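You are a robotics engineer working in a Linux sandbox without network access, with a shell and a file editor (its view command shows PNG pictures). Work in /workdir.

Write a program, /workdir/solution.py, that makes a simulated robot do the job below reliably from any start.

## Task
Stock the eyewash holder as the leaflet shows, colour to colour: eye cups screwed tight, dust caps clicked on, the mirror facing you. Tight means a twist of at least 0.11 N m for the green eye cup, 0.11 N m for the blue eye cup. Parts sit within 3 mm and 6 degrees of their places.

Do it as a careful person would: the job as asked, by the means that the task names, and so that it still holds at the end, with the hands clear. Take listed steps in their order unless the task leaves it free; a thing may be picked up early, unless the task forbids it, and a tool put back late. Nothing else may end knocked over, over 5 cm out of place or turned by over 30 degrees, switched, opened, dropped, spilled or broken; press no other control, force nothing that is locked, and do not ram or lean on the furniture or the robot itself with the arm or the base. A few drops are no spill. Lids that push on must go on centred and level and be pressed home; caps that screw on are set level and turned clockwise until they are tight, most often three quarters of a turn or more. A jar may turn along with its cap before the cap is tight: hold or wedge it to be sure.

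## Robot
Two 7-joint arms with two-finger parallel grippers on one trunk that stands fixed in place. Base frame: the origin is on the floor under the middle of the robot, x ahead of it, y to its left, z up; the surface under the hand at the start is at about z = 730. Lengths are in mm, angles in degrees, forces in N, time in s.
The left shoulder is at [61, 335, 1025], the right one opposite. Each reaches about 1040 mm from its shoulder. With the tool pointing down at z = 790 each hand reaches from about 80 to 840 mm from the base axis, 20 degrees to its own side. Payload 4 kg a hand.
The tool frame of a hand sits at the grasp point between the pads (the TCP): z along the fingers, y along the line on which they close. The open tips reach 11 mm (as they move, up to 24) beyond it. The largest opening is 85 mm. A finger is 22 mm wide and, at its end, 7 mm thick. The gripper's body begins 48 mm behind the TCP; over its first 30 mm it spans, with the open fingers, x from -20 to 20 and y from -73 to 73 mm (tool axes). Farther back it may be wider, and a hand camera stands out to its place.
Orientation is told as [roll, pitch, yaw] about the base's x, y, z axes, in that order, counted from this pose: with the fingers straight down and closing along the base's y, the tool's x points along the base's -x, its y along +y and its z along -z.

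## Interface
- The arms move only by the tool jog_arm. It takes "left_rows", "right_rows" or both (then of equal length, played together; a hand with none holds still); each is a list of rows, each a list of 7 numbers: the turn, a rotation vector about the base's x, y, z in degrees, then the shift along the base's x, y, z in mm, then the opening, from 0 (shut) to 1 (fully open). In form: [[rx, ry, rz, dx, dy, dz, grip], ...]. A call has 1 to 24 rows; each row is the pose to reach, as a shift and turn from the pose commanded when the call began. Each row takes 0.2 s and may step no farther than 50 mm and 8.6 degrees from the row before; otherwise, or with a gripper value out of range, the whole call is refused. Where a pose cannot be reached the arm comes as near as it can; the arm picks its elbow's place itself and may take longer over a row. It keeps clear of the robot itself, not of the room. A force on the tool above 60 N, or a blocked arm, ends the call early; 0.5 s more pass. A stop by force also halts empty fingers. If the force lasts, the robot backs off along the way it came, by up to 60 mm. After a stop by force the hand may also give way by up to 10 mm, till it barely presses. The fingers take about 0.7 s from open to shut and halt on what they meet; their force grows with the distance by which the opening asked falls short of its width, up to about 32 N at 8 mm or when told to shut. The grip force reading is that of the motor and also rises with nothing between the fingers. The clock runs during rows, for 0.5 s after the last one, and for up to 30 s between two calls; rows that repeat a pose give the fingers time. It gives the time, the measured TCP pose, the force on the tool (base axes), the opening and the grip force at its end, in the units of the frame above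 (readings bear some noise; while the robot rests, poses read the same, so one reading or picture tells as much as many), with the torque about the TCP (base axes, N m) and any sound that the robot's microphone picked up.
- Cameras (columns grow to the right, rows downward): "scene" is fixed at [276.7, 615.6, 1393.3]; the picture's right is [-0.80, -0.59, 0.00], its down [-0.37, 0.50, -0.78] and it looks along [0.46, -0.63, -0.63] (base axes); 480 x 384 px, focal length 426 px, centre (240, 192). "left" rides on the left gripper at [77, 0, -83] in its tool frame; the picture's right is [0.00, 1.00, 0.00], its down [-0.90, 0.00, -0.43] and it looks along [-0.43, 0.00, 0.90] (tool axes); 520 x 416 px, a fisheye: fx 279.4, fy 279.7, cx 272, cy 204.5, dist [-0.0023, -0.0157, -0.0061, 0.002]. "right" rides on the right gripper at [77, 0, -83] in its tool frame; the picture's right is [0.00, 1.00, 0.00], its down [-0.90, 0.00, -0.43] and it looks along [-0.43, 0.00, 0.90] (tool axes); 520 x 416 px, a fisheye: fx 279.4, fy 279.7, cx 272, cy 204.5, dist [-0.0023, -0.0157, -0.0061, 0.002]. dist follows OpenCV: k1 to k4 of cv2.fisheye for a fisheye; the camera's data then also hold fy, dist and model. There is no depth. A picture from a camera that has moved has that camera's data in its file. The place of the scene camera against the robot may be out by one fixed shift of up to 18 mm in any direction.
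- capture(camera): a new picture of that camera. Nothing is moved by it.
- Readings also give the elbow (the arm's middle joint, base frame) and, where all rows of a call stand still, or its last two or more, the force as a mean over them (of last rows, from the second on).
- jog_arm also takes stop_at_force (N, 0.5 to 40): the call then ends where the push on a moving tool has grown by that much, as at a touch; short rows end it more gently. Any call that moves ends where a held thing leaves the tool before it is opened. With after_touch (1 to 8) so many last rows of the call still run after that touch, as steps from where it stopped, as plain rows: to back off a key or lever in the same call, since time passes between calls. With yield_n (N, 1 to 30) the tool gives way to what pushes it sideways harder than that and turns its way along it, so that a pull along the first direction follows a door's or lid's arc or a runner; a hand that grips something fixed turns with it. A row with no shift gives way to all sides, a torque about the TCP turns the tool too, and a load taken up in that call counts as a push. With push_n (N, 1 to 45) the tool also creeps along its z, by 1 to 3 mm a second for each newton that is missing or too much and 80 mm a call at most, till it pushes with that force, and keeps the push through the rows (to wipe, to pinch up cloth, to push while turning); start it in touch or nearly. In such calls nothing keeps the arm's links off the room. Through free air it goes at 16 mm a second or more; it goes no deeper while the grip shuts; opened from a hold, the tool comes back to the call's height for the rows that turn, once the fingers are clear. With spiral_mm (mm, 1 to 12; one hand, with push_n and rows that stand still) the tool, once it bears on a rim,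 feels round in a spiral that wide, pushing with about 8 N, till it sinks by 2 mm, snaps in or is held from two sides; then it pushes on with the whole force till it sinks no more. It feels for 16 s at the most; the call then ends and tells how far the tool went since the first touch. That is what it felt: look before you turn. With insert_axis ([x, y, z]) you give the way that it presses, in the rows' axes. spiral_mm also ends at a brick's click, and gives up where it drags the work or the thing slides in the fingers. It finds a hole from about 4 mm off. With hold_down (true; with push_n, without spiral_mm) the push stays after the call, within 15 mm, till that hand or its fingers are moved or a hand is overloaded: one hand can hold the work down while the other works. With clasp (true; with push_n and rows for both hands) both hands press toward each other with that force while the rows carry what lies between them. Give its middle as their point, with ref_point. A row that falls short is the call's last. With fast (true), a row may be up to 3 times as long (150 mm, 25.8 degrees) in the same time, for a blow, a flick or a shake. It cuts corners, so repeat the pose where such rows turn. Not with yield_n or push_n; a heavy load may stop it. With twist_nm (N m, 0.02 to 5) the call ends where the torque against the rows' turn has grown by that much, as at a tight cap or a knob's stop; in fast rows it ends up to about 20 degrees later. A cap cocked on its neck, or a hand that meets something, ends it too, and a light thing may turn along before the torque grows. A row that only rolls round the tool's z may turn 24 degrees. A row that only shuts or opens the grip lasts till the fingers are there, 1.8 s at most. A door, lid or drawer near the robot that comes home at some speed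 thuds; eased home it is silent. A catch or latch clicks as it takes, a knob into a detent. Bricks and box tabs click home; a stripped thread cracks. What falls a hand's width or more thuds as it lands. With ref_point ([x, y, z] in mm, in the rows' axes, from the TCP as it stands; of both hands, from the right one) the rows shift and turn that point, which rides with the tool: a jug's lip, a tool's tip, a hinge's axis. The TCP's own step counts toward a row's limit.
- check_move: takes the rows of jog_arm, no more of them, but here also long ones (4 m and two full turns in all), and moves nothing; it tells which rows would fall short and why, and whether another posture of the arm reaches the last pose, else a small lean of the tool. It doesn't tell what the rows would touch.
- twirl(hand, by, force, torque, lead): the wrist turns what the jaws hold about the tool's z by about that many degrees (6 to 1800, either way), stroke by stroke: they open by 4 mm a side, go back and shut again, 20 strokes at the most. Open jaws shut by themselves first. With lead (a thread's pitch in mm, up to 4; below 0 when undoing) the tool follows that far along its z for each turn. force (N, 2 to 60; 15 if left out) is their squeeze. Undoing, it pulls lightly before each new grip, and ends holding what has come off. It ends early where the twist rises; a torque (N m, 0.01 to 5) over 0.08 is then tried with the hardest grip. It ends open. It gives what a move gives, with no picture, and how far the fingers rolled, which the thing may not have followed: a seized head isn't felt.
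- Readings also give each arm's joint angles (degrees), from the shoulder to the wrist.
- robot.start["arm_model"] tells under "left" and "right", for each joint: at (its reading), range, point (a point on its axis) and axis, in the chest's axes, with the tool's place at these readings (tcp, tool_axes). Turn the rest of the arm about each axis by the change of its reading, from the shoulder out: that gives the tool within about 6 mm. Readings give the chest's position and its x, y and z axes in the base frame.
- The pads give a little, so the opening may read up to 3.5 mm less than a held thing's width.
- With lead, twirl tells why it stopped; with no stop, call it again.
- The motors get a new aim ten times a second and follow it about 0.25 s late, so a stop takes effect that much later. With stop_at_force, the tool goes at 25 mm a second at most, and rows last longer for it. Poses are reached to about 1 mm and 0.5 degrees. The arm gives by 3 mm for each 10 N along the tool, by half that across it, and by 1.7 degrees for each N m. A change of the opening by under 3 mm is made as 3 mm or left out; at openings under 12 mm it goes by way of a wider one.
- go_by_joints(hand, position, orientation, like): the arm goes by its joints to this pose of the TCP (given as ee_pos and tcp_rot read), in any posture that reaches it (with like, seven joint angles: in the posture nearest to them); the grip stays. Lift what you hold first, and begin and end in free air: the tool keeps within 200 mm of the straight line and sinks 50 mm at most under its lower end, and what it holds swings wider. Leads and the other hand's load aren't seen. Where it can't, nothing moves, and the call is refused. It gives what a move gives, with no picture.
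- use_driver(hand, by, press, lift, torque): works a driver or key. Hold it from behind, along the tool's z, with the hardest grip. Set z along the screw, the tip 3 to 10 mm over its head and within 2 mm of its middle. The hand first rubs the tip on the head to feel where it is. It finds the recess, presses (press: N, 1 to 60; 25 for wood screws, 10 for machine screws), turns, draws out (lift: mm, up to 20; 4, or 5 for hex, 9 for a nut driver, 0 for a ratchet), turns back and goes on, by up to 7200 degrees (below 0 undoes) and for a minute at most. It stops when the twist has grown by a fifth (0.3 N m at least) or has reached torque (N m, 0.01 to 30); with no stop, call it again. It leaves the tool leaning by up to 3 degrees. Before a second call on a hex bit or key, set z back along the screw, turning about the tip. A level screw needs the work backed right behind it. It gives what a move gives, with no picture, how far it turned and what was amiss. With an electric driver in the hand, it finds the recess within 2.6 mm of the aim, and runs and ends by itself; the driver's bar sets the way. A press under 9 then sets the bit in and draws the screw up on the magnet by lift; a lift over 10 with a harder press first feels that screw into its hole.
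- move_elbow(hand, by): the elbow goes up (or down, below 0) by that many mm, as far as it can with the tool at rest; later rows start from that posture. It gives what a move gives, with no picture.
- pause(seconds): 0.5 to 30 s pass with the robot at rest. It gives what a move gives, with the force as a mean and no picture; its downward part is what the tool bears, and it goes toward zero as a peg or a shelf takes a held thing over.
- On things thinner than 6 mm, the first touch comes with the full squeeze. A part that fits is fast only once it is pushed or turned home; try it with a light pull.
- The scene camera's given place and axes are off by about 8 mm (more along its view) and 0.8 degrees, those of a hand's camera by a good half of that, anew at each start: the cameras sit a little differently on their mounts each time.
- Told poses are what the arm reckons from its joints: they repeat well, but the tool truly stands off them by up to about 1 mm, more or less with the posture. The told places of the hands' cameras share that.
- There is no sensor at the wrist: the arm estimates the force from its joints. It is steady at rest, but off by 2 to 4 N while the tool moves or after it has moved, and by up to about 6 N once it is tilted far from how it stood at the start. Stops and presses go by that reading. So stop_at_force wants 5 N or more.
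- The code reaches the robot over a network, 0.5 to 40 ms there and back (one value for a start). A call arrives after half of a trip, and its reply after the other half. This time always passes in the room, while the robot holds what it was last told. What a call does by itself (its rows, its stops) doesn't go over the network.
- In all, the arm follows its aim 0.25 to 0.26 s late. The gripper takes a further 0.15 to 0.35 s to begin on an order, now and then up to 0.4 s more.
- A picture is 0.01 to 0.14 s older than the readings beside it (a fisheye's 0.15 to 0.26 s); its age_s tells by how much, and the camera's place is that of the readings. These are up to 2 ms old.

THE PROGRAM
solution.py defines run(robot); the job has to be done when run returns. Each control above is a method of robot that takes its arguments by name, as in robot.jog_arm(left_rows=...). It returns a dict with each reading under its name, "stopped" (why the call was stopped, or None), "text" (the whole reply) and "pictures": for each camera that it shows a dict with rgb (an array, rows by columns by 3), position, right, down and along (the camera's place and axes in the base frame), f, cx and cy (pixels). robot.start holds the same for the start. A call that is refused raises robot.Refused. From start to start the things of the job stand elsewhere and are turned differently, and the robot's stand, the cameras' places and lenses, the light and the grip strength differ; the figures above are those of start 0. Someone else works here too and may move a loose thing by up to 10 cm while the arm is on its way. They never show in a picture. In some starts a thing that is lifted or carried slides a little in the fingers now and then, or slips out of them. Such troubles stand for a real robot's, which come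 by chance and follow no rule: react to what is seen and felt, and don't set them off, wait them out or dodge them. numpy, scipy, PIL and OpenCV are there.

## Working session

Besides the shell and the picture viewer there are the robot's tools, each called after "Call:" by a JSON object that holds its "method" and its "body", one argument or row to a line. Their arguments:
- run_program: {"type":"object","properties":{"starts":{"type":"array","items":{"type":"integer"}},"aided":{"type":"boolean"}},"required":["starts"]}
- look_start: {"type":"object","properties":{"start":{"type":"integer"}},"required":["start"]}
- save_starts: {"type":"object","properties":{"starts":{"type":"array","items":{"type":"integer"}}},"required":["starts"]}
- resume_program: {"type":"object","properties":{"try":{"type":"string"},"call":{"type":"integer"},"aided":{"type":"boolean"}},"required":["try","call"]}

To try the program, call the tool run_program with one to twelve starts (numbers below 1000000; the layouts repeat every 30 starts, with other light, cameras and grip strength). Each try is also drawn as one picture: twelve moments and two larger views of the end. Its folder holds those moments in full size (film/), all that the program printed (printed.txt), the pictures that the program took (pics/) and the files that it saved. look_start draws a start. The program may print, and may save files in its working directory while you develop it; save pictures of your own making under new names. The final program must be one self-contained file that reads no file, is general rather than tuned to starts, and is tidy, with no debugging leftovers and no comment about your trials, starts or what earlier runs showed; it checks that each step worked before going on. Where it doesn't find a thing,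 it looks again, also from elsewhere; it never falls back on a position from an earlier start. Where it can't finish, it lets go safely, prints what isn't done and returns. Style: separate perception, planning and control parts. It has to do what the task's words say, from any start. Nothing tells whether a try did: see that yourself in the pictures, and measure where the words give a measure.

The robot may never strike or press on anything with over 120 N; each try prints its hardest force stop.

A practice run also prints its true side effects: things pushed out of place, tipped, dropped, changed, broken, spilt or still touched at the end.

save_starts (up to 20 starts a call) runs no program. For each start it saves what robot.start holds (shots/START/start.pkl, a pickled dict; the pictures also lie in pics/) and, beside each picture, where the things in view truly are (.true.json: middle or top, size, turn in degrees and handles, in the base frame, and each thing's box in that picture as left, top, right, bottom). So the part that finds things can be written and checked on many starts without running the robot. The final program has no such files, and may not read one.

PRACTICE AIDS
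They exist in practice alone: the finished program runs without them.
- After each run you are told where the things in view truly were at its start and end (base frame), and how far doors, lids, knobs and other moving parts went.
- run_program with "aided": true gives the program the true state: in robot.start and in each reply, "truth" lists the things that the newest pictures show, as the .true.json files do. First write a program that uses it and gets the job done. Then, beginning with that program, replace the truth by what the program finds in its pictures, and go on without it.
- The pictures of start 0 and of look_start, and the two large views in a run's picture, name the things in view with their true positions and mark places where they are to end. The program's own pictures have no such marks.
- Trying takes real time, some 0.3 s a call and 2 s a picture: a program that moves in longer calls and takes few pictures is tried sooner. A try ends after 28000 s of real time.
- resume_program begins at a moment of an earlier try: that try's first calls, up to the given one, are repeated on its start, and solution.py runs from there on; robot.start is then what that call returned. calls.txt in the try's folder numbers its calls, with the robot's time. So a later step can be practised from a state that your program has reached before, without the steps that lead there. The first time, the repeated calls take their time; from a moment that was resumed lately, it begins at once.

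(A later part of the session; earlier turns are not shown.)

```bash
cd /workdir && sed -n 15,48p src/d_planning.py; sed -n 309,352p runs/034_start631/log.txt | cut -c1-260; echo; for s in 637 650; do n=$(grep -n "choose mirror" runs/034_start$s/log.txt | head -1 | cut -d: -f1); sed -n "$n,$((n+42))p" runs/034_start$s/log.txt | cut -c1-200; echo; done
```

```text
    """
    width: float
    tips: float
    inset: float
    opening: int
    release: int
    pitches: tuple
    bearings: tuple = None
    lift: float = 20.0
    depth: float = 0.0
    squeeze: float = 0.0

    def holds(self, width):
        """Whether fingers that stand so far apart have the thing between them."""
        return max(self.width - 4.5, self.squeeze + 1.3) < width < self.width + 2.5

    def pose(self, foot, heading, pitch):
        """The pose in which the hand holds a thing whose foot is at a point."""
        lean = math.radians(abs(pitch))
        height = self.tips + self.inset * math.cos(lean) + FINGER_WIDTH / 2 * math.sin(lean)
        return Pose(foot + UP * height, heading, pitch).backed(fingertip(self.width) - self.inset)


ALONG = (0, 180)
HANDLING = {
    HOLDER: Handling(8, 81, 15, 34, 34, (0, 15, -15, 25, -25), ALONG, lift=8),
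    MIRROR: Handling(6, 106, 6, 26, 18, (0, 12, -12, 24, -24), ALONG, lift=32, depth=RAIL_RIM - HOLDER_FLOOR),
    PACK: Handling(48, 36, 14, 64, 58, (35, 42, 28, 50, 20), (90,), depth=POCKET_RIM - HOLDER_FLOOR, squeeze=44.5),
    **{kind: Handling(52, 61, 19, 74, 66, (30, 40, 20, 50), depth=WELL_RIM - HOLDER_FLOOR)
       for kind in BOTTLES.values()},
    **{kind: Handling(35.6, 17, 0, 54, 48, (0,)) for kind in CUPS.values()},
    **{kind: Handling(42, 3, 0, 56, 54, (0,), depth=7) for kind in CAPS.values()},
    **{kind: Handling(18, 45, 12, 30, 26, (25, 18, 32, 10, 40), (90, 75, 105, 60, 120, 45, 135),
                      depth=SOCKET_RIM - HOLDER_FLOOR) for kind in PODS.values()}}
[619 t=928 v104] choose mirror [659.1 403.3 734. ] Transfer(hand='left', pitch=0, take=0, put=0, cost=10.607652599658739)
[623 t=935 v105]   follow pink pod True score 0.61 sight 1.00 [548.2 367.4 734. ] d [0.5 1.4] yaw -87.8
[623 t=935 v105]   follow eye pad pack True score 0.69 sight 1.00 [605.  396.8 734. ] d [0.1 0.2] yaw -88.5
[623 t=935 v105]   follow mirror True score 0.46 sight 1.00 [660.9 403.9 734. ] d [1.8 0.6] yaw -86.4
[626 t=939 v105]   feel left False target [660.9 403.9 864.4] at [661.8 403.3 864.3] F [0.7, 0.7, 2.2]
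[629 t=940 v106]   bring miss [0.1 0. ] cmd-meas [-0.6  0.6 -0.6]
[630 t=942 v106]   grip left 0.0 -> 5.9
[634 t=948 v107]   TRUE mirror off(tool) [ 0.4 -0.6 -0.1] dz 0.1 tilt 1 w 5.9
[634 t=948 v107]   follow holder True score 0.54 sight 0.73 [580.7  19.6 730. ] d [ 0.7 -1.1] yaw -90.2
[634 t=948 v107]   inhand True
[637 t=952 v108]   TRUE mirror off(tool) [-0.  -0.8  0.1] dz -0.1 tilt 1 w 5.9
[637 t=952 v108]   follow holder True score 0.57 sight 0.69 [580.4  19.7 730. ] d [-0.3  0.1] yaw -90.3
[637 t=952 v108]   inhand True
[642 t=956 v108]   bring miss [ 0.5 -0.2] cmd-meas [-0.1  0.5 -0.2]
[643 t=958 v108]   feel left True target [628.5  20.2 863. ] at [629.6  20.1 930.7] F [0.2, 0.0, 0.6]
[647 t=962 v109]   TRUE mirror off(tool) [-0.5 -0.1  0.1] dz -0.1 tilt 0 w 5.9
[647 t=962 v109]   follow holder True score 0.55 sight 0.70 [580.3  19.7 730. ] d [-0.1 -0. ] yaw -90.3
[647 t=962 v109]   inhand True
[652 t=967 v109]   bring miss [ 1.1 -0.5] cmd-meas [ 0.8 -0.4 -0.6]
[653 t=968 v109]   feel left True target [628.8  19.6 863. ] at [628.5  19.4 930.8] F [-0.7, 0.7, 0.9]
[654 t=969 v109] PRINT mirror: it does not go in.
[655 t=971 v109]   feel left False target [628.5  19.4 988. ] at [628.   19.9 988. ] F [-0.1, 1.8, -1.5]
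[660 t=978 v109]   bring miss [0.4 0.6] cmd-meas [0.6 0.1 0.1]
[661 t=980 v109]   feel left True target [659.6 404.2 850. ] at [659.3 404.5 886.7] F [0.1, -0.1, 1.7]
[663 t=982 v109]   bring miss [-0.1 -0.2] cmd-meas [-0.5 -0.   0.1]
[664 t=984 v109]   feel left True target [658.9 406.2 850. ] at [659.5 405.9 886.5] F [0.8, 0.2, 0.4]
[665 t=985 v109]   bring miss [-0.2  0.1] cmd-meas [ 0.9  0.3 -0.3]
[666 t=987 v109]   feel left True target [659.4 404.2 850. ] at [658.7 404.1 886.7] F [0.6, 1.4, 1.5]
[672 t=992 v109]   bring miss [ 0.4 -0.4] cmd-meas [-0.3 -0.   0. ]
[673 t=994 v109]   feel left True target [659.8 404.5 850. ] at [660.4 404.4 886.7] F [0.5, 0.7, 1.3]
[675 t=996 v109]   bring miss [ 0.2 -0. ] cmd-meas [0.8 0.1 0.6]
[676 t=998 v109]   feel left True target [658.8 405.4 850. ] at [658.4 405.3 886.5] F [1.4, 0.7, 1.7]
[682 t=1003 v109]   bring miss [1.1 0. ] cmd-meas [0.3 0.1 0.6]
[683 t=1005 v109]   feel left True target [659.7 405.5 850. ] at [660.1 405.3 889.7] F [0.2, 1.1, 0.5]
[688 t=1010 v109]   bring miss [ 1.2 -0.2] cmd-meas [ 0.8 -0.2  0.2]
[689 t=1011 v109]   feel left True target [659.1 403.4 850. ] at [659.8 403.8 889.8] F [-0.2, 0.3, 1.8]
[690 t=1012 v109]   grip left 18 -> 18.1
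[711 t=1037 v115] survey [('holder', [581.0, 21.0], -90, 1.0), ('green bottle', [599.0, 133.0], -90, 1.0), ('blue bottle', [598.0, -91.0], -90, 1.0), ('green eye cup', [599.0, 133.0], -90, 1.0), ('blue eye cup', [597.0, -92.0], -90, 1.0), ('green dust cap', [5
[711 t=1037 v115] choose mirror [659.1 404.2 734. ] Transfer(hand='left', pitch=0, take=0, put=0, cost=10.601430393571391)
[714 t=1042 v116]   follow pink pod True score 0.52 sight 1.00 [547.5 366.3 734. ] d [-0.7 -1.1] yaw -87.8
[714 t=1042 v116]   follow eye pad pack True score 0.72 sight 1.00 [603.9 396.4 734. ] d [-1.2 -0.4] yaw -87.5
[714 t=1042 v116]   follow mirror True score 0.09 sight 1.00 [776.1 315.2 730. ] d [117. -89.] yaw -7.7
[714 t=1042 v116] choose mirror [776.1 315.2 730. ] Transfer(hand='left', pitch=12, take=0, put=0, cost=10.731968142711324)
[717 t=1047 v117]   follow mirror True score 0.01 sight 1.00 [894.4 270.3 730. ] d [118.3 -44.9] yaw -95.2

[608 t=907 v93] choose mirror [606.9 269.  734. ] Transfer(hand='left', pitch=12, take=0, put=0, cost=11.063453660185354)
[612 t=913 v94]   follow pink pod True score 0.50 sight 1.00 [498.8 304.2 734. ] d [-0.5 -0.1] yaw -99.4
[612 t=913 v94]   follow eye pad pack True score 0.84 sight 1.00 [552.3 273.2 734. ] d [ 0.1 -0.3] yaw -99.5
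[612 t=913 v94]   follow mirror True score 0.52 sight 1.00 [607.4 269.7 734. ] d [0.5 0.8] yaw -99.7
[614 t=916 v94]   feel left False target [608.  273.5 866.2] at [607.3 273.1 866. ] F [-1.4, -0.9, 0.6]
[620 t=921 v95]   bring miss [0.1 0.5] cmd-meas [ 0.5  0.5 -0.2]
[621 t=922 v95]   grip left 0.0 -> 6.0
[625 t=929 v96]   TRUE mirror off(tool) [ 1.9 -0.8  0.8] dz -0.4 tilt 1 w 6.0
[625 t=929 v96]   follow holder True score 0.55 sight 0.74 [581.5 -62.8 730. ] d [ 0.6 -0.4] yaw -89.8
[625 t=929 v96]   inhand True
[628 t=932 v97]   TRUE mirror off(tool) [ 1.1 -0.9  0.3] dz -0.0 tilt 1 w 6.0
[628 t=932 v97]   follow holder True score 0.60 sight 0.71 [581.2 -62.9 730. ] d [-0.3 -0.1] yaw -89.8
[628 t=932 v97]   inhand True
[633 t=937 v97]   bring miss [-0.3  0.8] cmd-meas [-0.3  0.1  0.6]
[634 t=938 v97]   feel left True target [630.4 -59.9 864.4] at [631.1 -60.6 932.4] F [-1.2, -1.9, 0.5]
[639 t=944 v98]   TRUE mirror off(tool) [1.  0.1 0.2] dz 0.0 tilt 1 w 6.0
[639 t=944 v98]   follow holder True score 0.57 sight 0.72 [581.2 -63.1 730. ] d [ 0.  -0.2] yaw -89.8
[639 t=944 v98]   inhand True
[644 t=948 v98]   bring miss [0.9 0.4] cmd-meas [0.9 1.  0.4]
[645 t=950 v98]   feel left True target [629.7 -59.4 864.4] at [629.6 -59.6 932.3] F [-0.9, -1.9, 0.8]
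[646 t=951 v98] PRINT mirror: it does not go in.
[647 t=953 v98]   feel left False target [629.6 -59.6 989.4] at [629.1 -60.2 989.6] F [-2.2, -0.7, -0.3]
[650 t=959 v98]   bring miss [-0.1 -0.1] cmd-meas [-0.2  0.4  0.4]
[651 t=961 v98]   feel left True target [607.7 274.2 851.4] at [607.7 273.6 888.4] F [-2.6, -2.2, 0.5]
[656 t=966 v98]   bring miss [0.9 0.1] cmd-meas [ 0.6 -0.2  0.3]
[657 t=968 v98]   feel left True target [607.7 274.7 851.4] at [607.7 274.9 888.1] F [0.1, -2.0, 0.2]
[662 t=972 v98]   bring miss [-0.3  1. ] cmd-meas [-0.3  0.6  0. ]
[663 t=974 v98]   feel left True target [606.6 272.8 851.4] at [606.9 273.  888.2] F [-2.5, -0.9, 0.1]
[668 t=979 v98]   bring miss [-0.5  0.8] cmd-meas [0.2 0.7 0.4]
[669 t=981 v98]   feel left True target [609.5 272.8 851.4] at [609.7 272.8 887.9] F [-2.0, -1.7, 0.1]
[672 t=984 v98]   bring miss [ 0.2 -0.1] cmd-meas [ 0.4 -0.4 -0.5]
[673 t=986 v98]   feel left True target [607.  274.2 851.4] at [606.4 274.3 887.9] F [-1.5, -2.3, 1.3]
[675 t=987 v98]   bring miss [-0.2 -0.2] cmd-meas [-0.1  0.5  0.1]
[676 t=989 v98]   feel left True target [609.1 274.8 851.4] at [609.6 275.  887.8] F [-1.5, -0.9, 0.5]
[678 t=991 v98]   bring miss [-0.1  0.2] cmd-meas [ 0.8  0.7 -0.1]
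[679 t=993 v98]   feel left True target [608.5 272.9 851.4] at [608.1 272.5 887.4] F [-1.3, -2.2, 1.2]
[680 t=994 v98]   grip left 18 -> 18.0
[703 t=1024 v104] survey [('holder', [582.0, -62.0], -90, 1.0), ('green bottle', [599.0, 49.0], -90, 1.0), ('blue bottle', [599.0, -174.0], -90, 1.0), ('green eye cup', [599.0, 49.0], -90, 1.0), ('blu
[703 t=1024 v104] choose mirror [630.6 190.8 734. ] Transfer(hand='left', pitch=12, take=0, put=0, cost=11.051927517772432)
[706 t=1032 v105]   follow mirror True score 0.40 sight 1.00 [628.9 201.1 734. ] d [-1.7 10.3] yaw -92.8
[706 t=1032 v105] choose mirror [628.9 201.1 734. ] Transfer(hand='left', pitch=12, take=0, put=0, cost=11.032151046526208)
[709 t=1034 v106]   follow mirror True score 0.38 sight 1.00 [628.7 204.6 734. ] d [-0.2  3.5] yaw -95.9
[711 t=1037 v106]   feel left False target [629.  208.4 866.2] at [628.8 208.5 865.5] F [-1.1, -1.7, 0.1]

[570 t=901 v92] choose mirror [607.9 231.2 734. ] Transfer(hand='left', pitch=12, take=0, put=0, cost=11.01808035159183)
[574 t=908 v93]   follow pink pod True score 0.72 sight 1.00 [496.2 198.9 734. ] d [1.2 0.7] yaw -89.5
[574 t=908 v93]   follow eye pad pack True score 0.87 sight 1.00 [553.6 227.  734. ] d [0.4 0.8] yaw -89.6
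[574 t=908 v93]   follow mirror True score 0.61 sight 1.00 [608.  232.6 734. ] d [0.1 1.4] yaw -88.9
[576 t=911 v93]   feel left False target [607.9 236.5 866.2] at [607.8 237.2 865.6] F [-2.3, -1.5, -0.7]
[582 t=916 v94]   bring miss [ 0.  -0.8] cmd-meas [ 0.1 -0.8  0.3]
[583 t=917 v94]   grip left 0.0 -> 6.0
[587 t=924 v95]   TRUE mirror off(tool) [ 0.5 -1.2 -0.1] dz 0.2 tilt 1 w 6.0
[587 t=924 v95]   follow holder True score 0.57 sight 0.78 [582.9 -82.9 730. ] d [0.2 2. ] yaw -90.0
[587 t=924 v95]   inhand True
[590 t=927 v96]   TRUE mirror off(tool) [ 1.  -1.1  0.1] dz 0.1 tilt 1 w 6.0
[590 t=927 v96]   follow holder True score 0.61 sight 0.74 [582.8 -82.7 730. ] d [-0.2  0.2] yaw -90.0
[590 t=927 v96]   inhand True
[593 t=930 v96]   bring miss [-0.1  0.2] cmd-meas [ 0.4 -0.4  0.2]
[594 t=932 v96]   feel left True target [631.5 -79.1 863.9] at [631.4 -78.7 931.9] F [-1.2, -1.1, -1.4]
[598 t=936 v97]   TRUE mirror off(tool) [ 0.4  0.4 -0.2] dz 0.3 tilt 0 w 6.0
[598 t=936 v97]   follow holder True score 0.62 sight 0.71 [583.  -82.7 730. ] d [ 0.2 -0. ] yaw -89.9
[598 t=936 v97]   inhand True
[600 t=938 v97]   bring miss [-0.1 -0.1] cmd-meas [ 0.3 -0.2  0.1]
[601 t=940 v97]   feel left True target [632.8 -78.3 863.9] at [633.2 -77.8 932. ] F [-0.3, -1.2, -1.1]
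[602 t=941 v97] PRINT mirror: it does not go in.
[603 t=943 v97]   feel left False target [633.2 -77.8 988.9] at [632.8 -78.2 988.6] F [-1.7, -0.7, -1.8]
[608 t=951 v97]   bring miss [-0.   0.8] cmd-meas [0.7 0.8 0.4]
[609 t=953 v97]   feel left True target [608.5 237.6 850.9] at [608.5 237.2 887.7] F [-1.6, -0.8, -1.3]
[614 t=957 v97]   bring miss [-0.3  0.4] cmd-meas [-0.  -0.4 -0.5]
[615 t=959 v97]   feel left True target [608.1 238.1 850.9] at [608.1 237.9 887.8] F [-1.8, -0.3, -2.9]
[620 t=964 v97]   bring miss [-0.9 -0.3] cmd-meas [-0.1  0.   0.6]
[621 t=966 v97]   feel left True target [607.5 237.2 850.9] at [607.7 237.2 887.7] F [-2.4, -3.1, -0.5]
[626 t=971 v97]   bring miss [ 0.  -0.8] cmd-meas [ 0.6 -0.8 -0.4]
[627 t=972 v97]   feel left True target [609.5 237.  850.9] at [609.3 237.5 887.9] F [-1.2, 0.0, -1.3]
[632 t=977 v97]   bring miss [0.3 0.3] cmd-meas [ 0.2  0.9 -0.1]
[633 t=979 v97]   feel left True target [606.6 238.8 850.9] at [606.3 238.7 887.8] F [-2.8, -2.8, -2.4]
[638 t=984 v97]   bring miss [0.5 0.3] cmd-meas [ 0.4 -0.1  0.4]
[639 t=986 v97]   feel left True target [608.8 237.9 850.9] at [608.7 237.8 887.5] F [-4.2, 0.5, -2.4]
[645 t=991 v97]   bring miss [0.3 0. ] cmd-meas [-0.1 -0.4 -0.2]
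[646 t=993 v97]   feel left True target [607.4 235.9 850.9] at [607.3 236.  887.8] F [-2.2, -1.7, -0.5]
[647 t=994 v97]   grip left 18 -> 18.0
[648 t=996 v97] CALL jog_arm None thud
[668 t=1022 v103] survey [('holder', [583.0, -85.0], -90, 1.0), ('green bottle', [601.0, 26.0], -90, 1.0), ('blue bottle', [599.0, -197.0], -90, 1.0), ('green eye cup', [601.0, 27.0], -90, 1.0), ('blu
[668 t=1022 v103] choose mirror [607.4 231.1 734. ] Transfer(hand='left', pitch=12, take=0, put=0, cost=11.014629164363628)
[671 t=1028 v104]   follow pink pod True score 0.74 sight 1.00 [495.9 198.4 734. ] d [-0.4 -0.4] yaw -89.5
[671 t=1028 v104]   follow eye pad pack True score 0.86 sight 1.00 [553.2 226.7 734. ] d [-0.4 -0.3] yaw -89.6
[671 t=1028 v104]   follow mirror True score 0.20 sight 1.00 [670.9 192.6 730. ] d [ 63.5 -38.5] yaw -0.7
```

```bash
cd /workdir && cat tmp/pics.py; python tmp/pics.py runs/034_start631 105 106 107 108 109 116; grep -n "^6[4-9][0-9] " runs/034_start631/joints.txt | cut -c1-140
```

```text
import sys,glob,numpy as np,cv2
from PIL import Image
d=glob.glob(f'/workdir/runs/{sys.argv[1]}*')[0];ims=[]
for n in sys.argv[2:]:
    p=glob.glob(d+f'/pics/{int(n):03d}_*.png')[0]
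    im=np.array(Image.open(p).convert('RGB')).astype(float)
    im=np.clip(im*min(2.2,220/np.percentile(im,97)),0,255).astype('uint8').copy()
    cv2.putText(im,n,(5,20),0,.6,(255,0,0),2);ims.append(im)
while len(ims)%3: ims.append(ims[0]*0)
Image.fromarray(np.vstack([np.hstack(ims[i:i+3]) for i in range(0,len(ims),3)])).save('/workdir/tmp/a.png')
422:640 jog left [629.  19. 939.] [ 0.  0. 90.] J [ 21.  55. -25.  42.  20.  86.  53.] E [ 383.  214. 1268.]
423:641 jog left [629.  19. 939.] [ 0.  0. 90.] J [ 21.  55. -25.  42.  20.  86.  53.] E [ 383.  214. 1268.]
424:642 jog left [629.  20. 939.] [ 0.  0. 90.] J [ 21.  55. -25.  42.  20.  86.  53.] E [ 383.  215. 1269.]
425:643 jog left [630.  20. 931.] [ 0.  0. 90.] J [ 20.  55. -25.  43.  20.  84.  53.] E [ 384.  216. 1268.]
426:644 jog left [630.  21. 944.] [ 0.  0. 90.] J [ 21.  55. -25.  42.  20.  86.  53.] E [ 382.  215. 1270.]
427:645 jog left [625.  20. 943.] [ 0.  0. 90.] J [ 21.  54. -24.  43.  19.  86.  53.] E [ 379.  215. 1274.]
428:648 jog left [625.  19. 939.] [ 0.  0. 90.] J [ 21.  54. -24.  44.  20.  85.  53.] E [ 380.  215. 1273.]
429:649 jog left [629.  19. 939.] [ 0.  0. 90.] J [ 21.  55. -24.  42.  20.  86.  54.] E [ 382.  214. 1269.]
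430:650 jog left [630.  20. 938.] [ 0.  0. 90.] J [ 21.  55. -24.  42.  20.  86.  54.] E [ 383.  214. 1269.]
431:651 jog left [630.  20. 939.] [ 0.  0. 90.] J [ 21.  55. -24.  42.  20.  86.  54.] E [ 383.  214. 1269.]
432:652 jog left [628.  20. 940.] [ 0.  0. 90.] J [ 21.  55. -24.  42.  20.  86.  54.] E [ 382.  215. 1270.]
433:653 jog left [628.  19. 931.] [ 0.  0. 90.] J [ 21.  55. -24.  43.  20.  84.  53.] E [ 383.  214. 1269.]
434:654 jog left [628.  20. 943.] [ 0.  0. 90.] J [ 21.  55. -24.  42.  19.  86.  54.] E [ 381.  214. 1271.]
435:655 jog left [628.  20. 988.] [ 0.  0. 90.] J [ 22.  54. -24.  34.  19.  94.  55.] E [ 377.  207. 1273.]
436:656 jog left [659. 404. 909.] [ 0.  0. 94.] J [-18.  49. -24.  61.  19.  74.  82.] E [ 358.  432. 1304.]
437:657 jog left [660. 405. 909.] [ 0.  0. 94.] J [-18.  49. -24.  60.  19.  74.  82.] E [ 358.  432. 1303.]
438:658 jog left [659. 404. 910.] [ 0.  0. 94.] J [-18.  49. -24.  61.  19.  74.  82.] E [ 358.  432. 1304.]
439:659 jog left [660. 405. 910.] [ 0.  0. 94.] J [-18.  49. -24.  60.  19.  74.  82.] E [ 358.  432. 1303.]
440:660 jog left [659. 404. 910.] [ 0.  0. 94.] J [-18.  49. -24.  61.  19.  74.  82.] E [ 358.  432. 1304.]
441:661 jog left [659. 404. 887.] [ 0.  0. 94.] J [-18.  50. -24.  63.  19.  71.  82.] E [ 363.  434. 1297.]
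442:662 jog left [660. 404. 910.] [ 0.  0. 94.] J [-18.  49. -24.  60.  19.  74.  82.] E [ 358.  431. 1304.]
443:663 jog left [659. 406. 910.] [ 0.  0. 94.] J [-18.  49. -24.  61.  19.  74.  82.] E [ 358.  432. 1304.]
444:664 jog left [660. 406. 886.] [ 0.  0. 94.] J [-18.  50. -24.  63.  19.  71.  82.] E [ 363.  434. 1298.]
445:665 jog left [658. 404. 910.] [ 0.  0. 94.] J [-18.  49. -24.  61.  19.  74.  82.] E [ 358.  431. 1305.]
446:666 jog left [659. 404. 887.] [ 0. -0. 94.] J [-18.  50. -24.  63.  19.  71.  82.] E [ 363.  433. 1298.]
447:667 jog left [659. 404. 910.] [-0.  0. 94.] J [-18.  48. -24.  62.  18.  73.  82.] E [ 356.  432. 1307.]
448:668 jog left [660. 404. 910.] [ 0.  0. 94.] J [-18.  49. -24.  60.  18.  74.  83.] E [ 359.  431. 1303.]
449:669 jog left [660. 404. 910.] [ 0.  0. 94.] J [-18.  49. -24.  60.  18.  74.  83.] E [ 359.  431. 1303.]
450:670 jog left [661. 404. 909.] [ 0.  0. 94.] J [-18.  49. -24.  60.  18.  74.  83.] E [ 360.  431. 1302.]
451:671 jog left [661. 404. 910.] [ 0.  0. 94.] J [-18.  49. -24.  60.  18.  74.  83.] E [ 360.  431. 1302.]
452:672 jog left [660. 404. 910.] [ 0.  0. 94.] J [-18.  49. -24.  60.  18.  74.  83.] E [ 359.  431. 1303.]
453:673 jog left [660. 404. 887.] [ 0.  0. 94.] J [-18.  50. -24.  62.  19.  71.  82.] E [ 365.  433. 1296.]
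454:674 jog left [659. 404. 909.] [ 0.  0. 94.] J [-18.  49. -24.  60.  18.  74.  83.] E [ 358.  431. 1304.]
455:675 jog left [658. 405. 909.] [ 0.  0. 94.] J [-18.  49. -24.  61.  18.  74.  83.] E [ 358.  431. 1304.]
456:676 jog left [658. 405. 886.] [ 0.  0. 94.] J [-18.  50. -23.  63.  19.  71.  82.] E [ 363.  433. 1297.]
457:677 jog left [660. 404. 911.] [-0.  0. 94.] J [-18.  48. -24.  61.  18.  73.  82.] E [ 356.  431. 1306.]
458:678 jog left [660. 404. 910.] [ 0.  0. 94.] J [-18.  49. -24.  60.  18.  75.  83.] E [ 359.  430. 1303.]
459:679 jog left [660. 405. 909.] [ 0.  0. 94.] J [-18.  49. -24.  60.  18.  75.  83.] E [ 360.  431. 1302.]
460:680 jog left [661. 406. 910.] [ 0.  0. 94.] J [-18.  49. -24.  60.  18.  75.  83.] E [ 360.  431. 1302.]
461:681 jog left [661. 405. 910.] [ 0.  0. 94.] J [-18.  49. -24.  60.  18.  75.  83.] E [ 360.  431. 1302.]
462:682 jog left [659. 405. 909.] [ 0.  0. 94.] J [-18.  49. -24.  60.  18.  74.  83.] E [ 359.  431. 1303.]
463:683 jog left [660. 405. 890.] [ 0.  0. 94.] J [-18.  50. -23.  62.  19.  72.  82.] E [ 364.  433. 1297.]
464:684 jog left [659. 405. 910.] [ 0.  0. 94.] J [-18.  49. -24.  60.  18.  74.  83.] E [ 359.  430. 1303.]
465:685 jog left [659. 403. 910.] [ 0.  0. 94.] J [-17.  49. -24.  60.  18.  74.  83.] E [ 359.  429. 1303.]
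466:686 jog left [660. 403. 909.] [ 0.  0. 94.] J [-17.  49. -24.  60.  18.  75.  83.] E [ 360.  430. 1302.]
467:687 jog left [660. 403. 910.] [ 0.  0. 94.] J [-17.  49. -24.  60.  18.  75.  83.] E [ 360.  430. 1303.]
468:688 jog left [658. 404. 910.] [ 0.  0. 94.] J [-17.  49. -24.  60.  18.  74.  83.] E [ 359.  430. 1304.]
469:689 jog left [660. 404. 890.] [ 0.  0. 94.] J [-17.  50. -23.  62.  18.  72.  82.] E [ 364.  431. 1298.]
470:690 jog left [660. 404. 890.] [ 0.  0. 94.] J [-17.  50. -23.  62.  18.  72.  82.] E [ 364.  431. 1298.]
471:691 jog left [659. 404. 927.] [-0.  0. 94.] J [-18.  47. -24.  60.  18.  75.  83.] E [ 352.  429. 1311.]
472:692 jog left [ 519.  329. 1050.] [  -0.   15. -180.] J [ -9.  11. -10.  96.   3.  59.  -3.] E [ 138.  347. 1438.]
473:693 jog left [ 579.   50. 1040.] [  -0.   20. -180.] J [ 27.  28. -12.  74.  20.  63. -44.] E [ 239.  246. 1396.]
474:696 jog left [ 689.  270. 1020.] [   0.   32. -180.] J [ -2.  26. -13.  87.  18.  36. -21.] E [ 243.  341. 1403.]
475:699 jog left [ 518.  330. 1050.] [  -0.   15. -180.] J [-14.  11. -17.  96.   5.  59.  -5.] E [ 137.  355. 1438.]Traceback (most recent call last):
  File "/workdir/tmp/pics.py", line 3, in <module>
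    d=glob.glob(f'/workdir/runs/{sys.argv[1]}*')[0];ims=[]
      ~~~~~~~~~~~~~~~~~~~~~~~~~~~~~~~~~~~~~~~~~~^^^
IndexError: list index out of range
```

View /workdir/tmp/a.png

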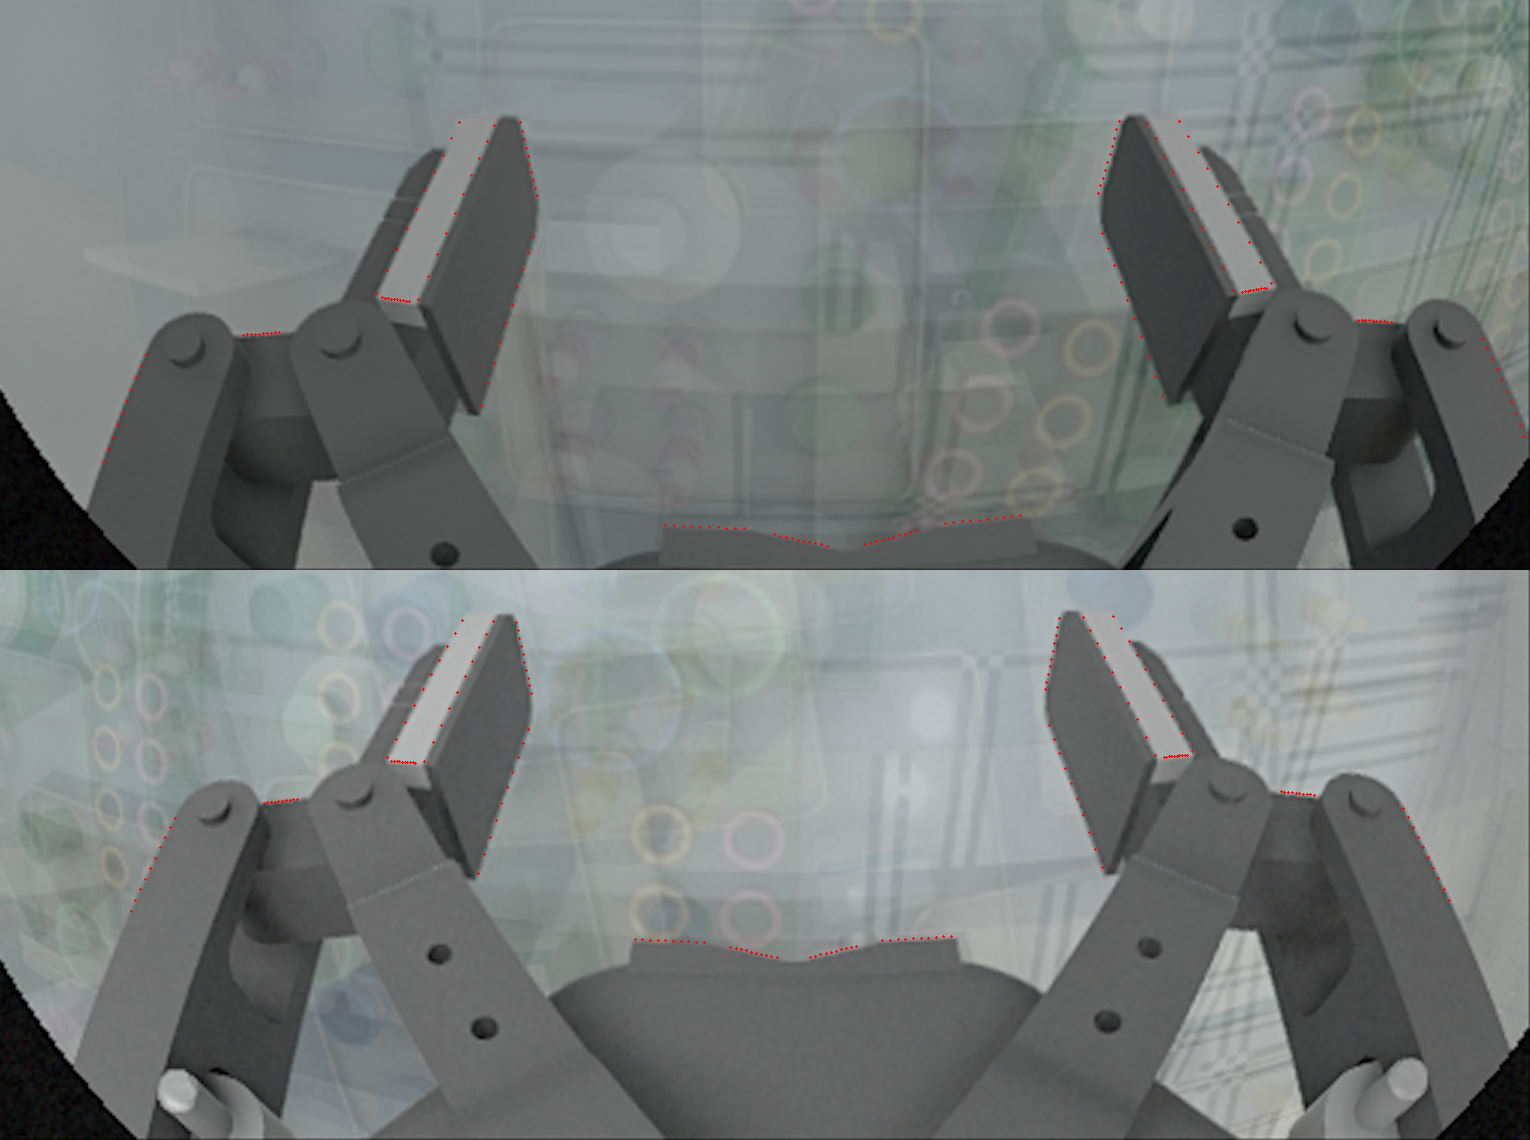

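```bash
cd /workdir && ls runs/034_start631/pics | head -8; python tmp/pics.py 034_start631 106 107 108 109 110 117
```

```text
000_left.json
000_left.png
000_right.json
000_right.png
000_scene.json
000_scene.png
007_left.json
007_left.pngTraceback (most recent call last):
  File "/workdir/tmp/pics.py", line 5, in <module>
    p=glob.glob(d+f'/pics/{int(n):03d}_*.png')[0]
      ~~~~~~~~~~~~~~~~~~~~~~~~~~~~~~~~~~~~~~~~^^^
IndexError: list index out of range
```

View /workdir/tmp/a.png

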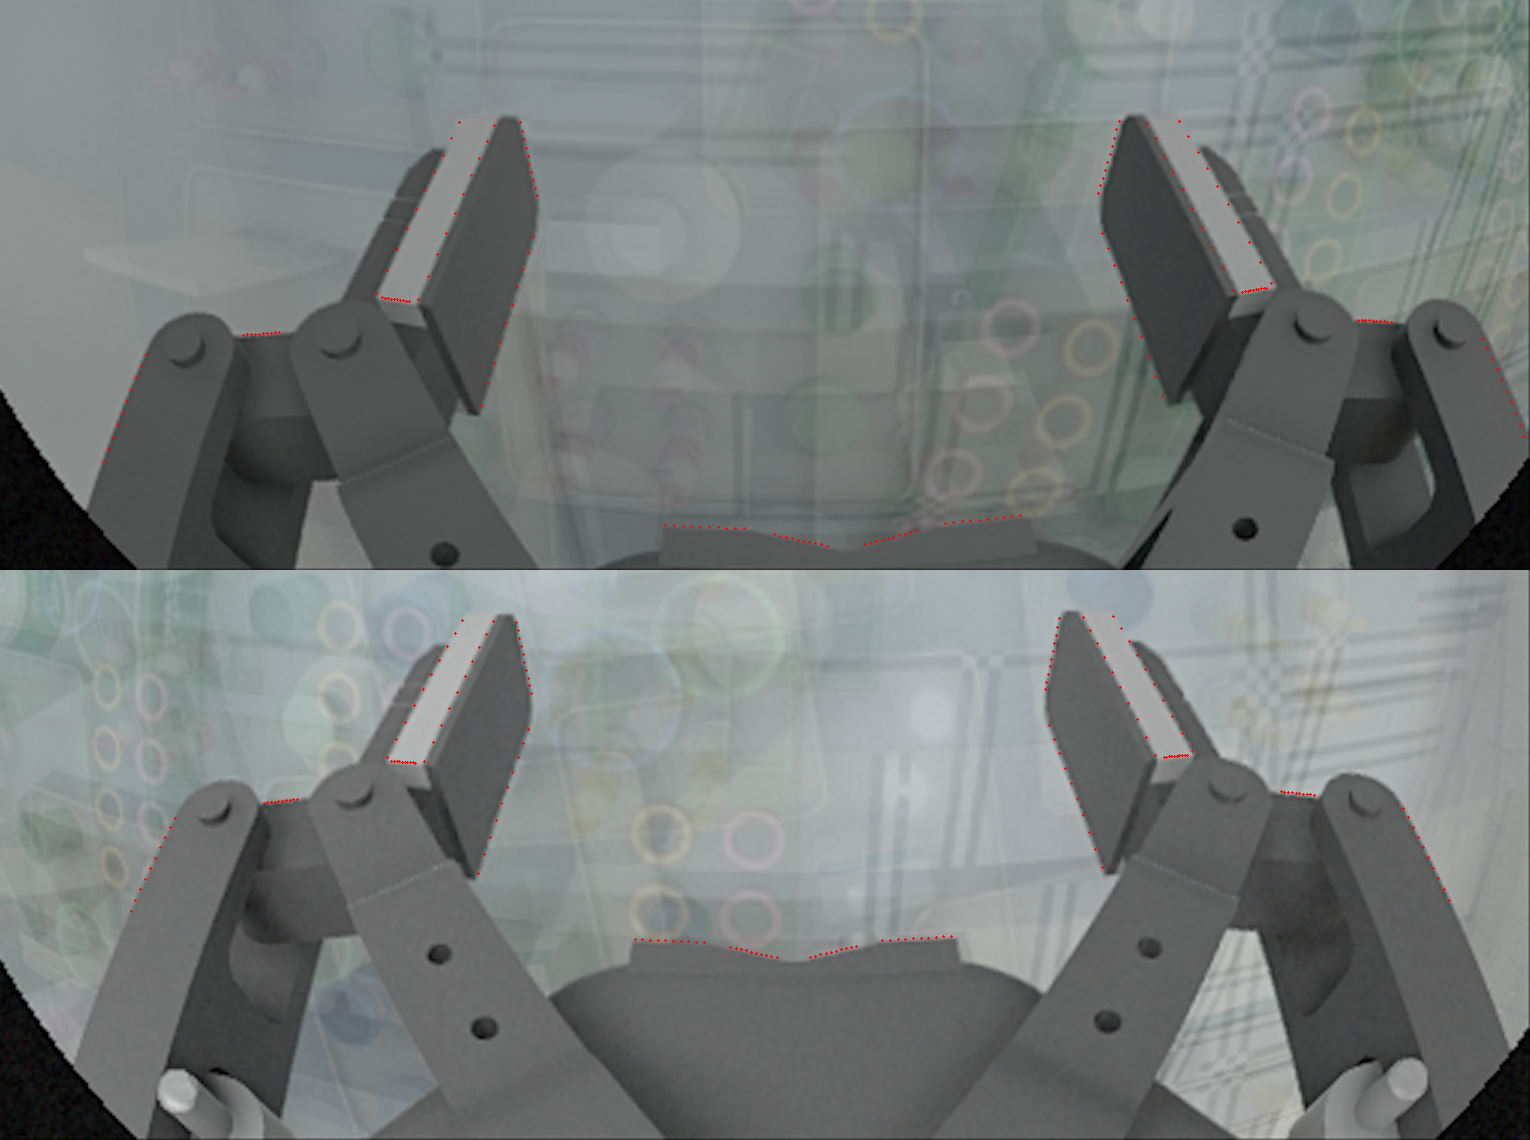

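```bash
cd /workdir && ls runs/034_start631/pics | grep png | grep -E "^(6[2-9]|7[01])" | tr '\n' ' '; python tmp/pics.py 034_start631 $(ls runs/034_start631/pics | grep png | grep -E "^(6[2-4]|714)" | cut -c1-3 | head -6)
```

```text
620_left.png 623_left.png 627_right.png 631_right.png 634_right.png 638_right.png 642_right.png 648_right.png 651_right.png 670_right.png 674_left.png 679_left.png 686_left.png 689_left.png 699_left.png 
```

View /workdir/tmp/a.png

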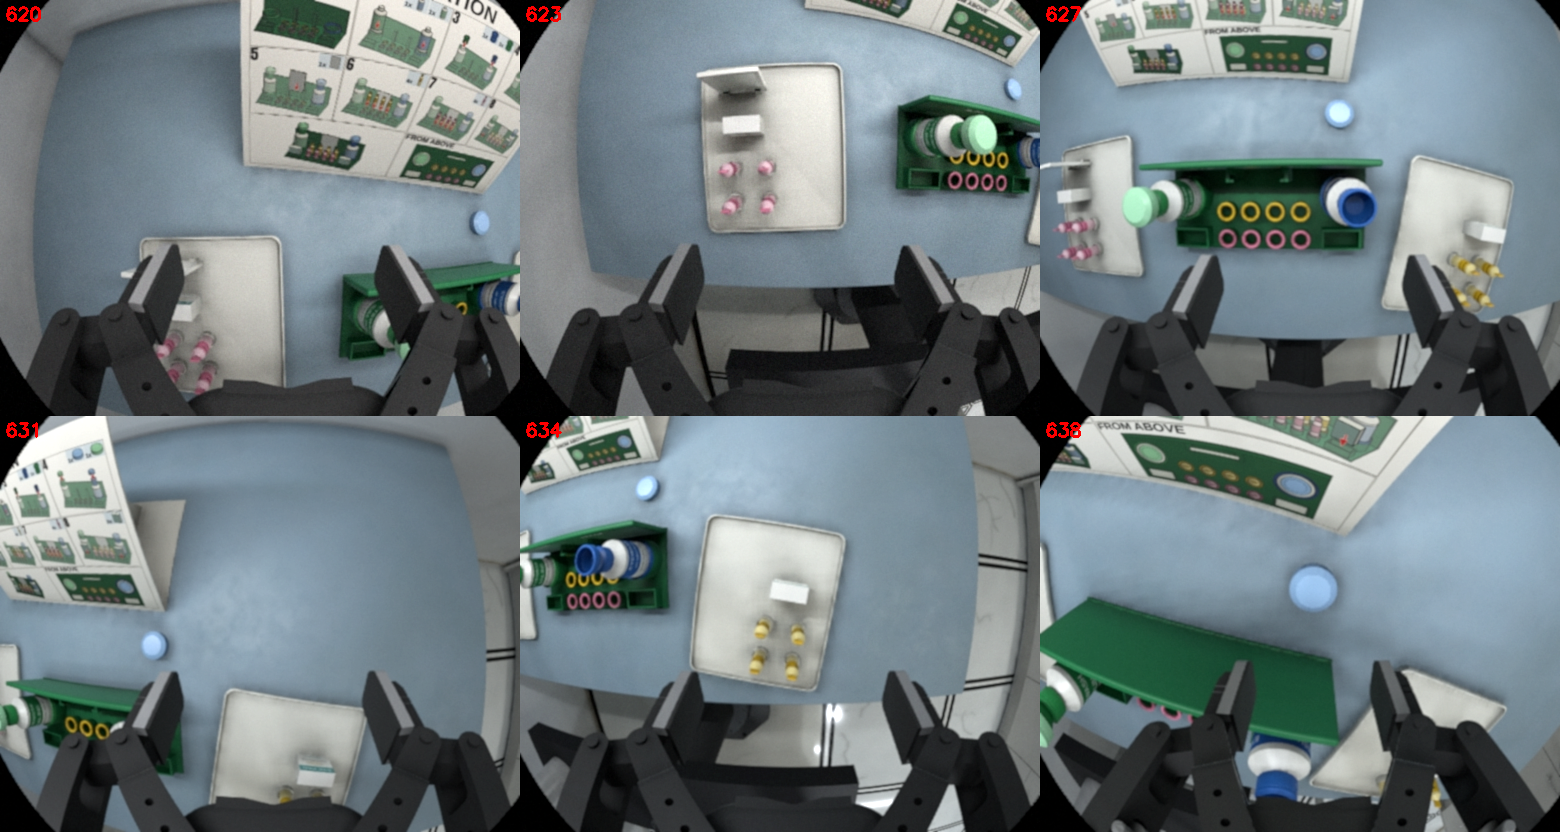

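```bash
cd /workdir && ls runs/034_start631/pics | grep png | grep -E "^(7)" | tr '\n' ' '; python tmp/pics.py 034_start631 674 679 686 689 699 $(ls runs/034_start631/pics | grep png | grep -E "^(7)" | cut -c1-3 | sed -n 3p)
```

```text
748_left.png 751_left.png 754_left.png 757_right.png 761_right.png 764_right.png 767_left.png 771_left.png 777_left.png 780_left.png 784_left.png 787_right.png 791_right.png 794_right.png 798_left.png 
```

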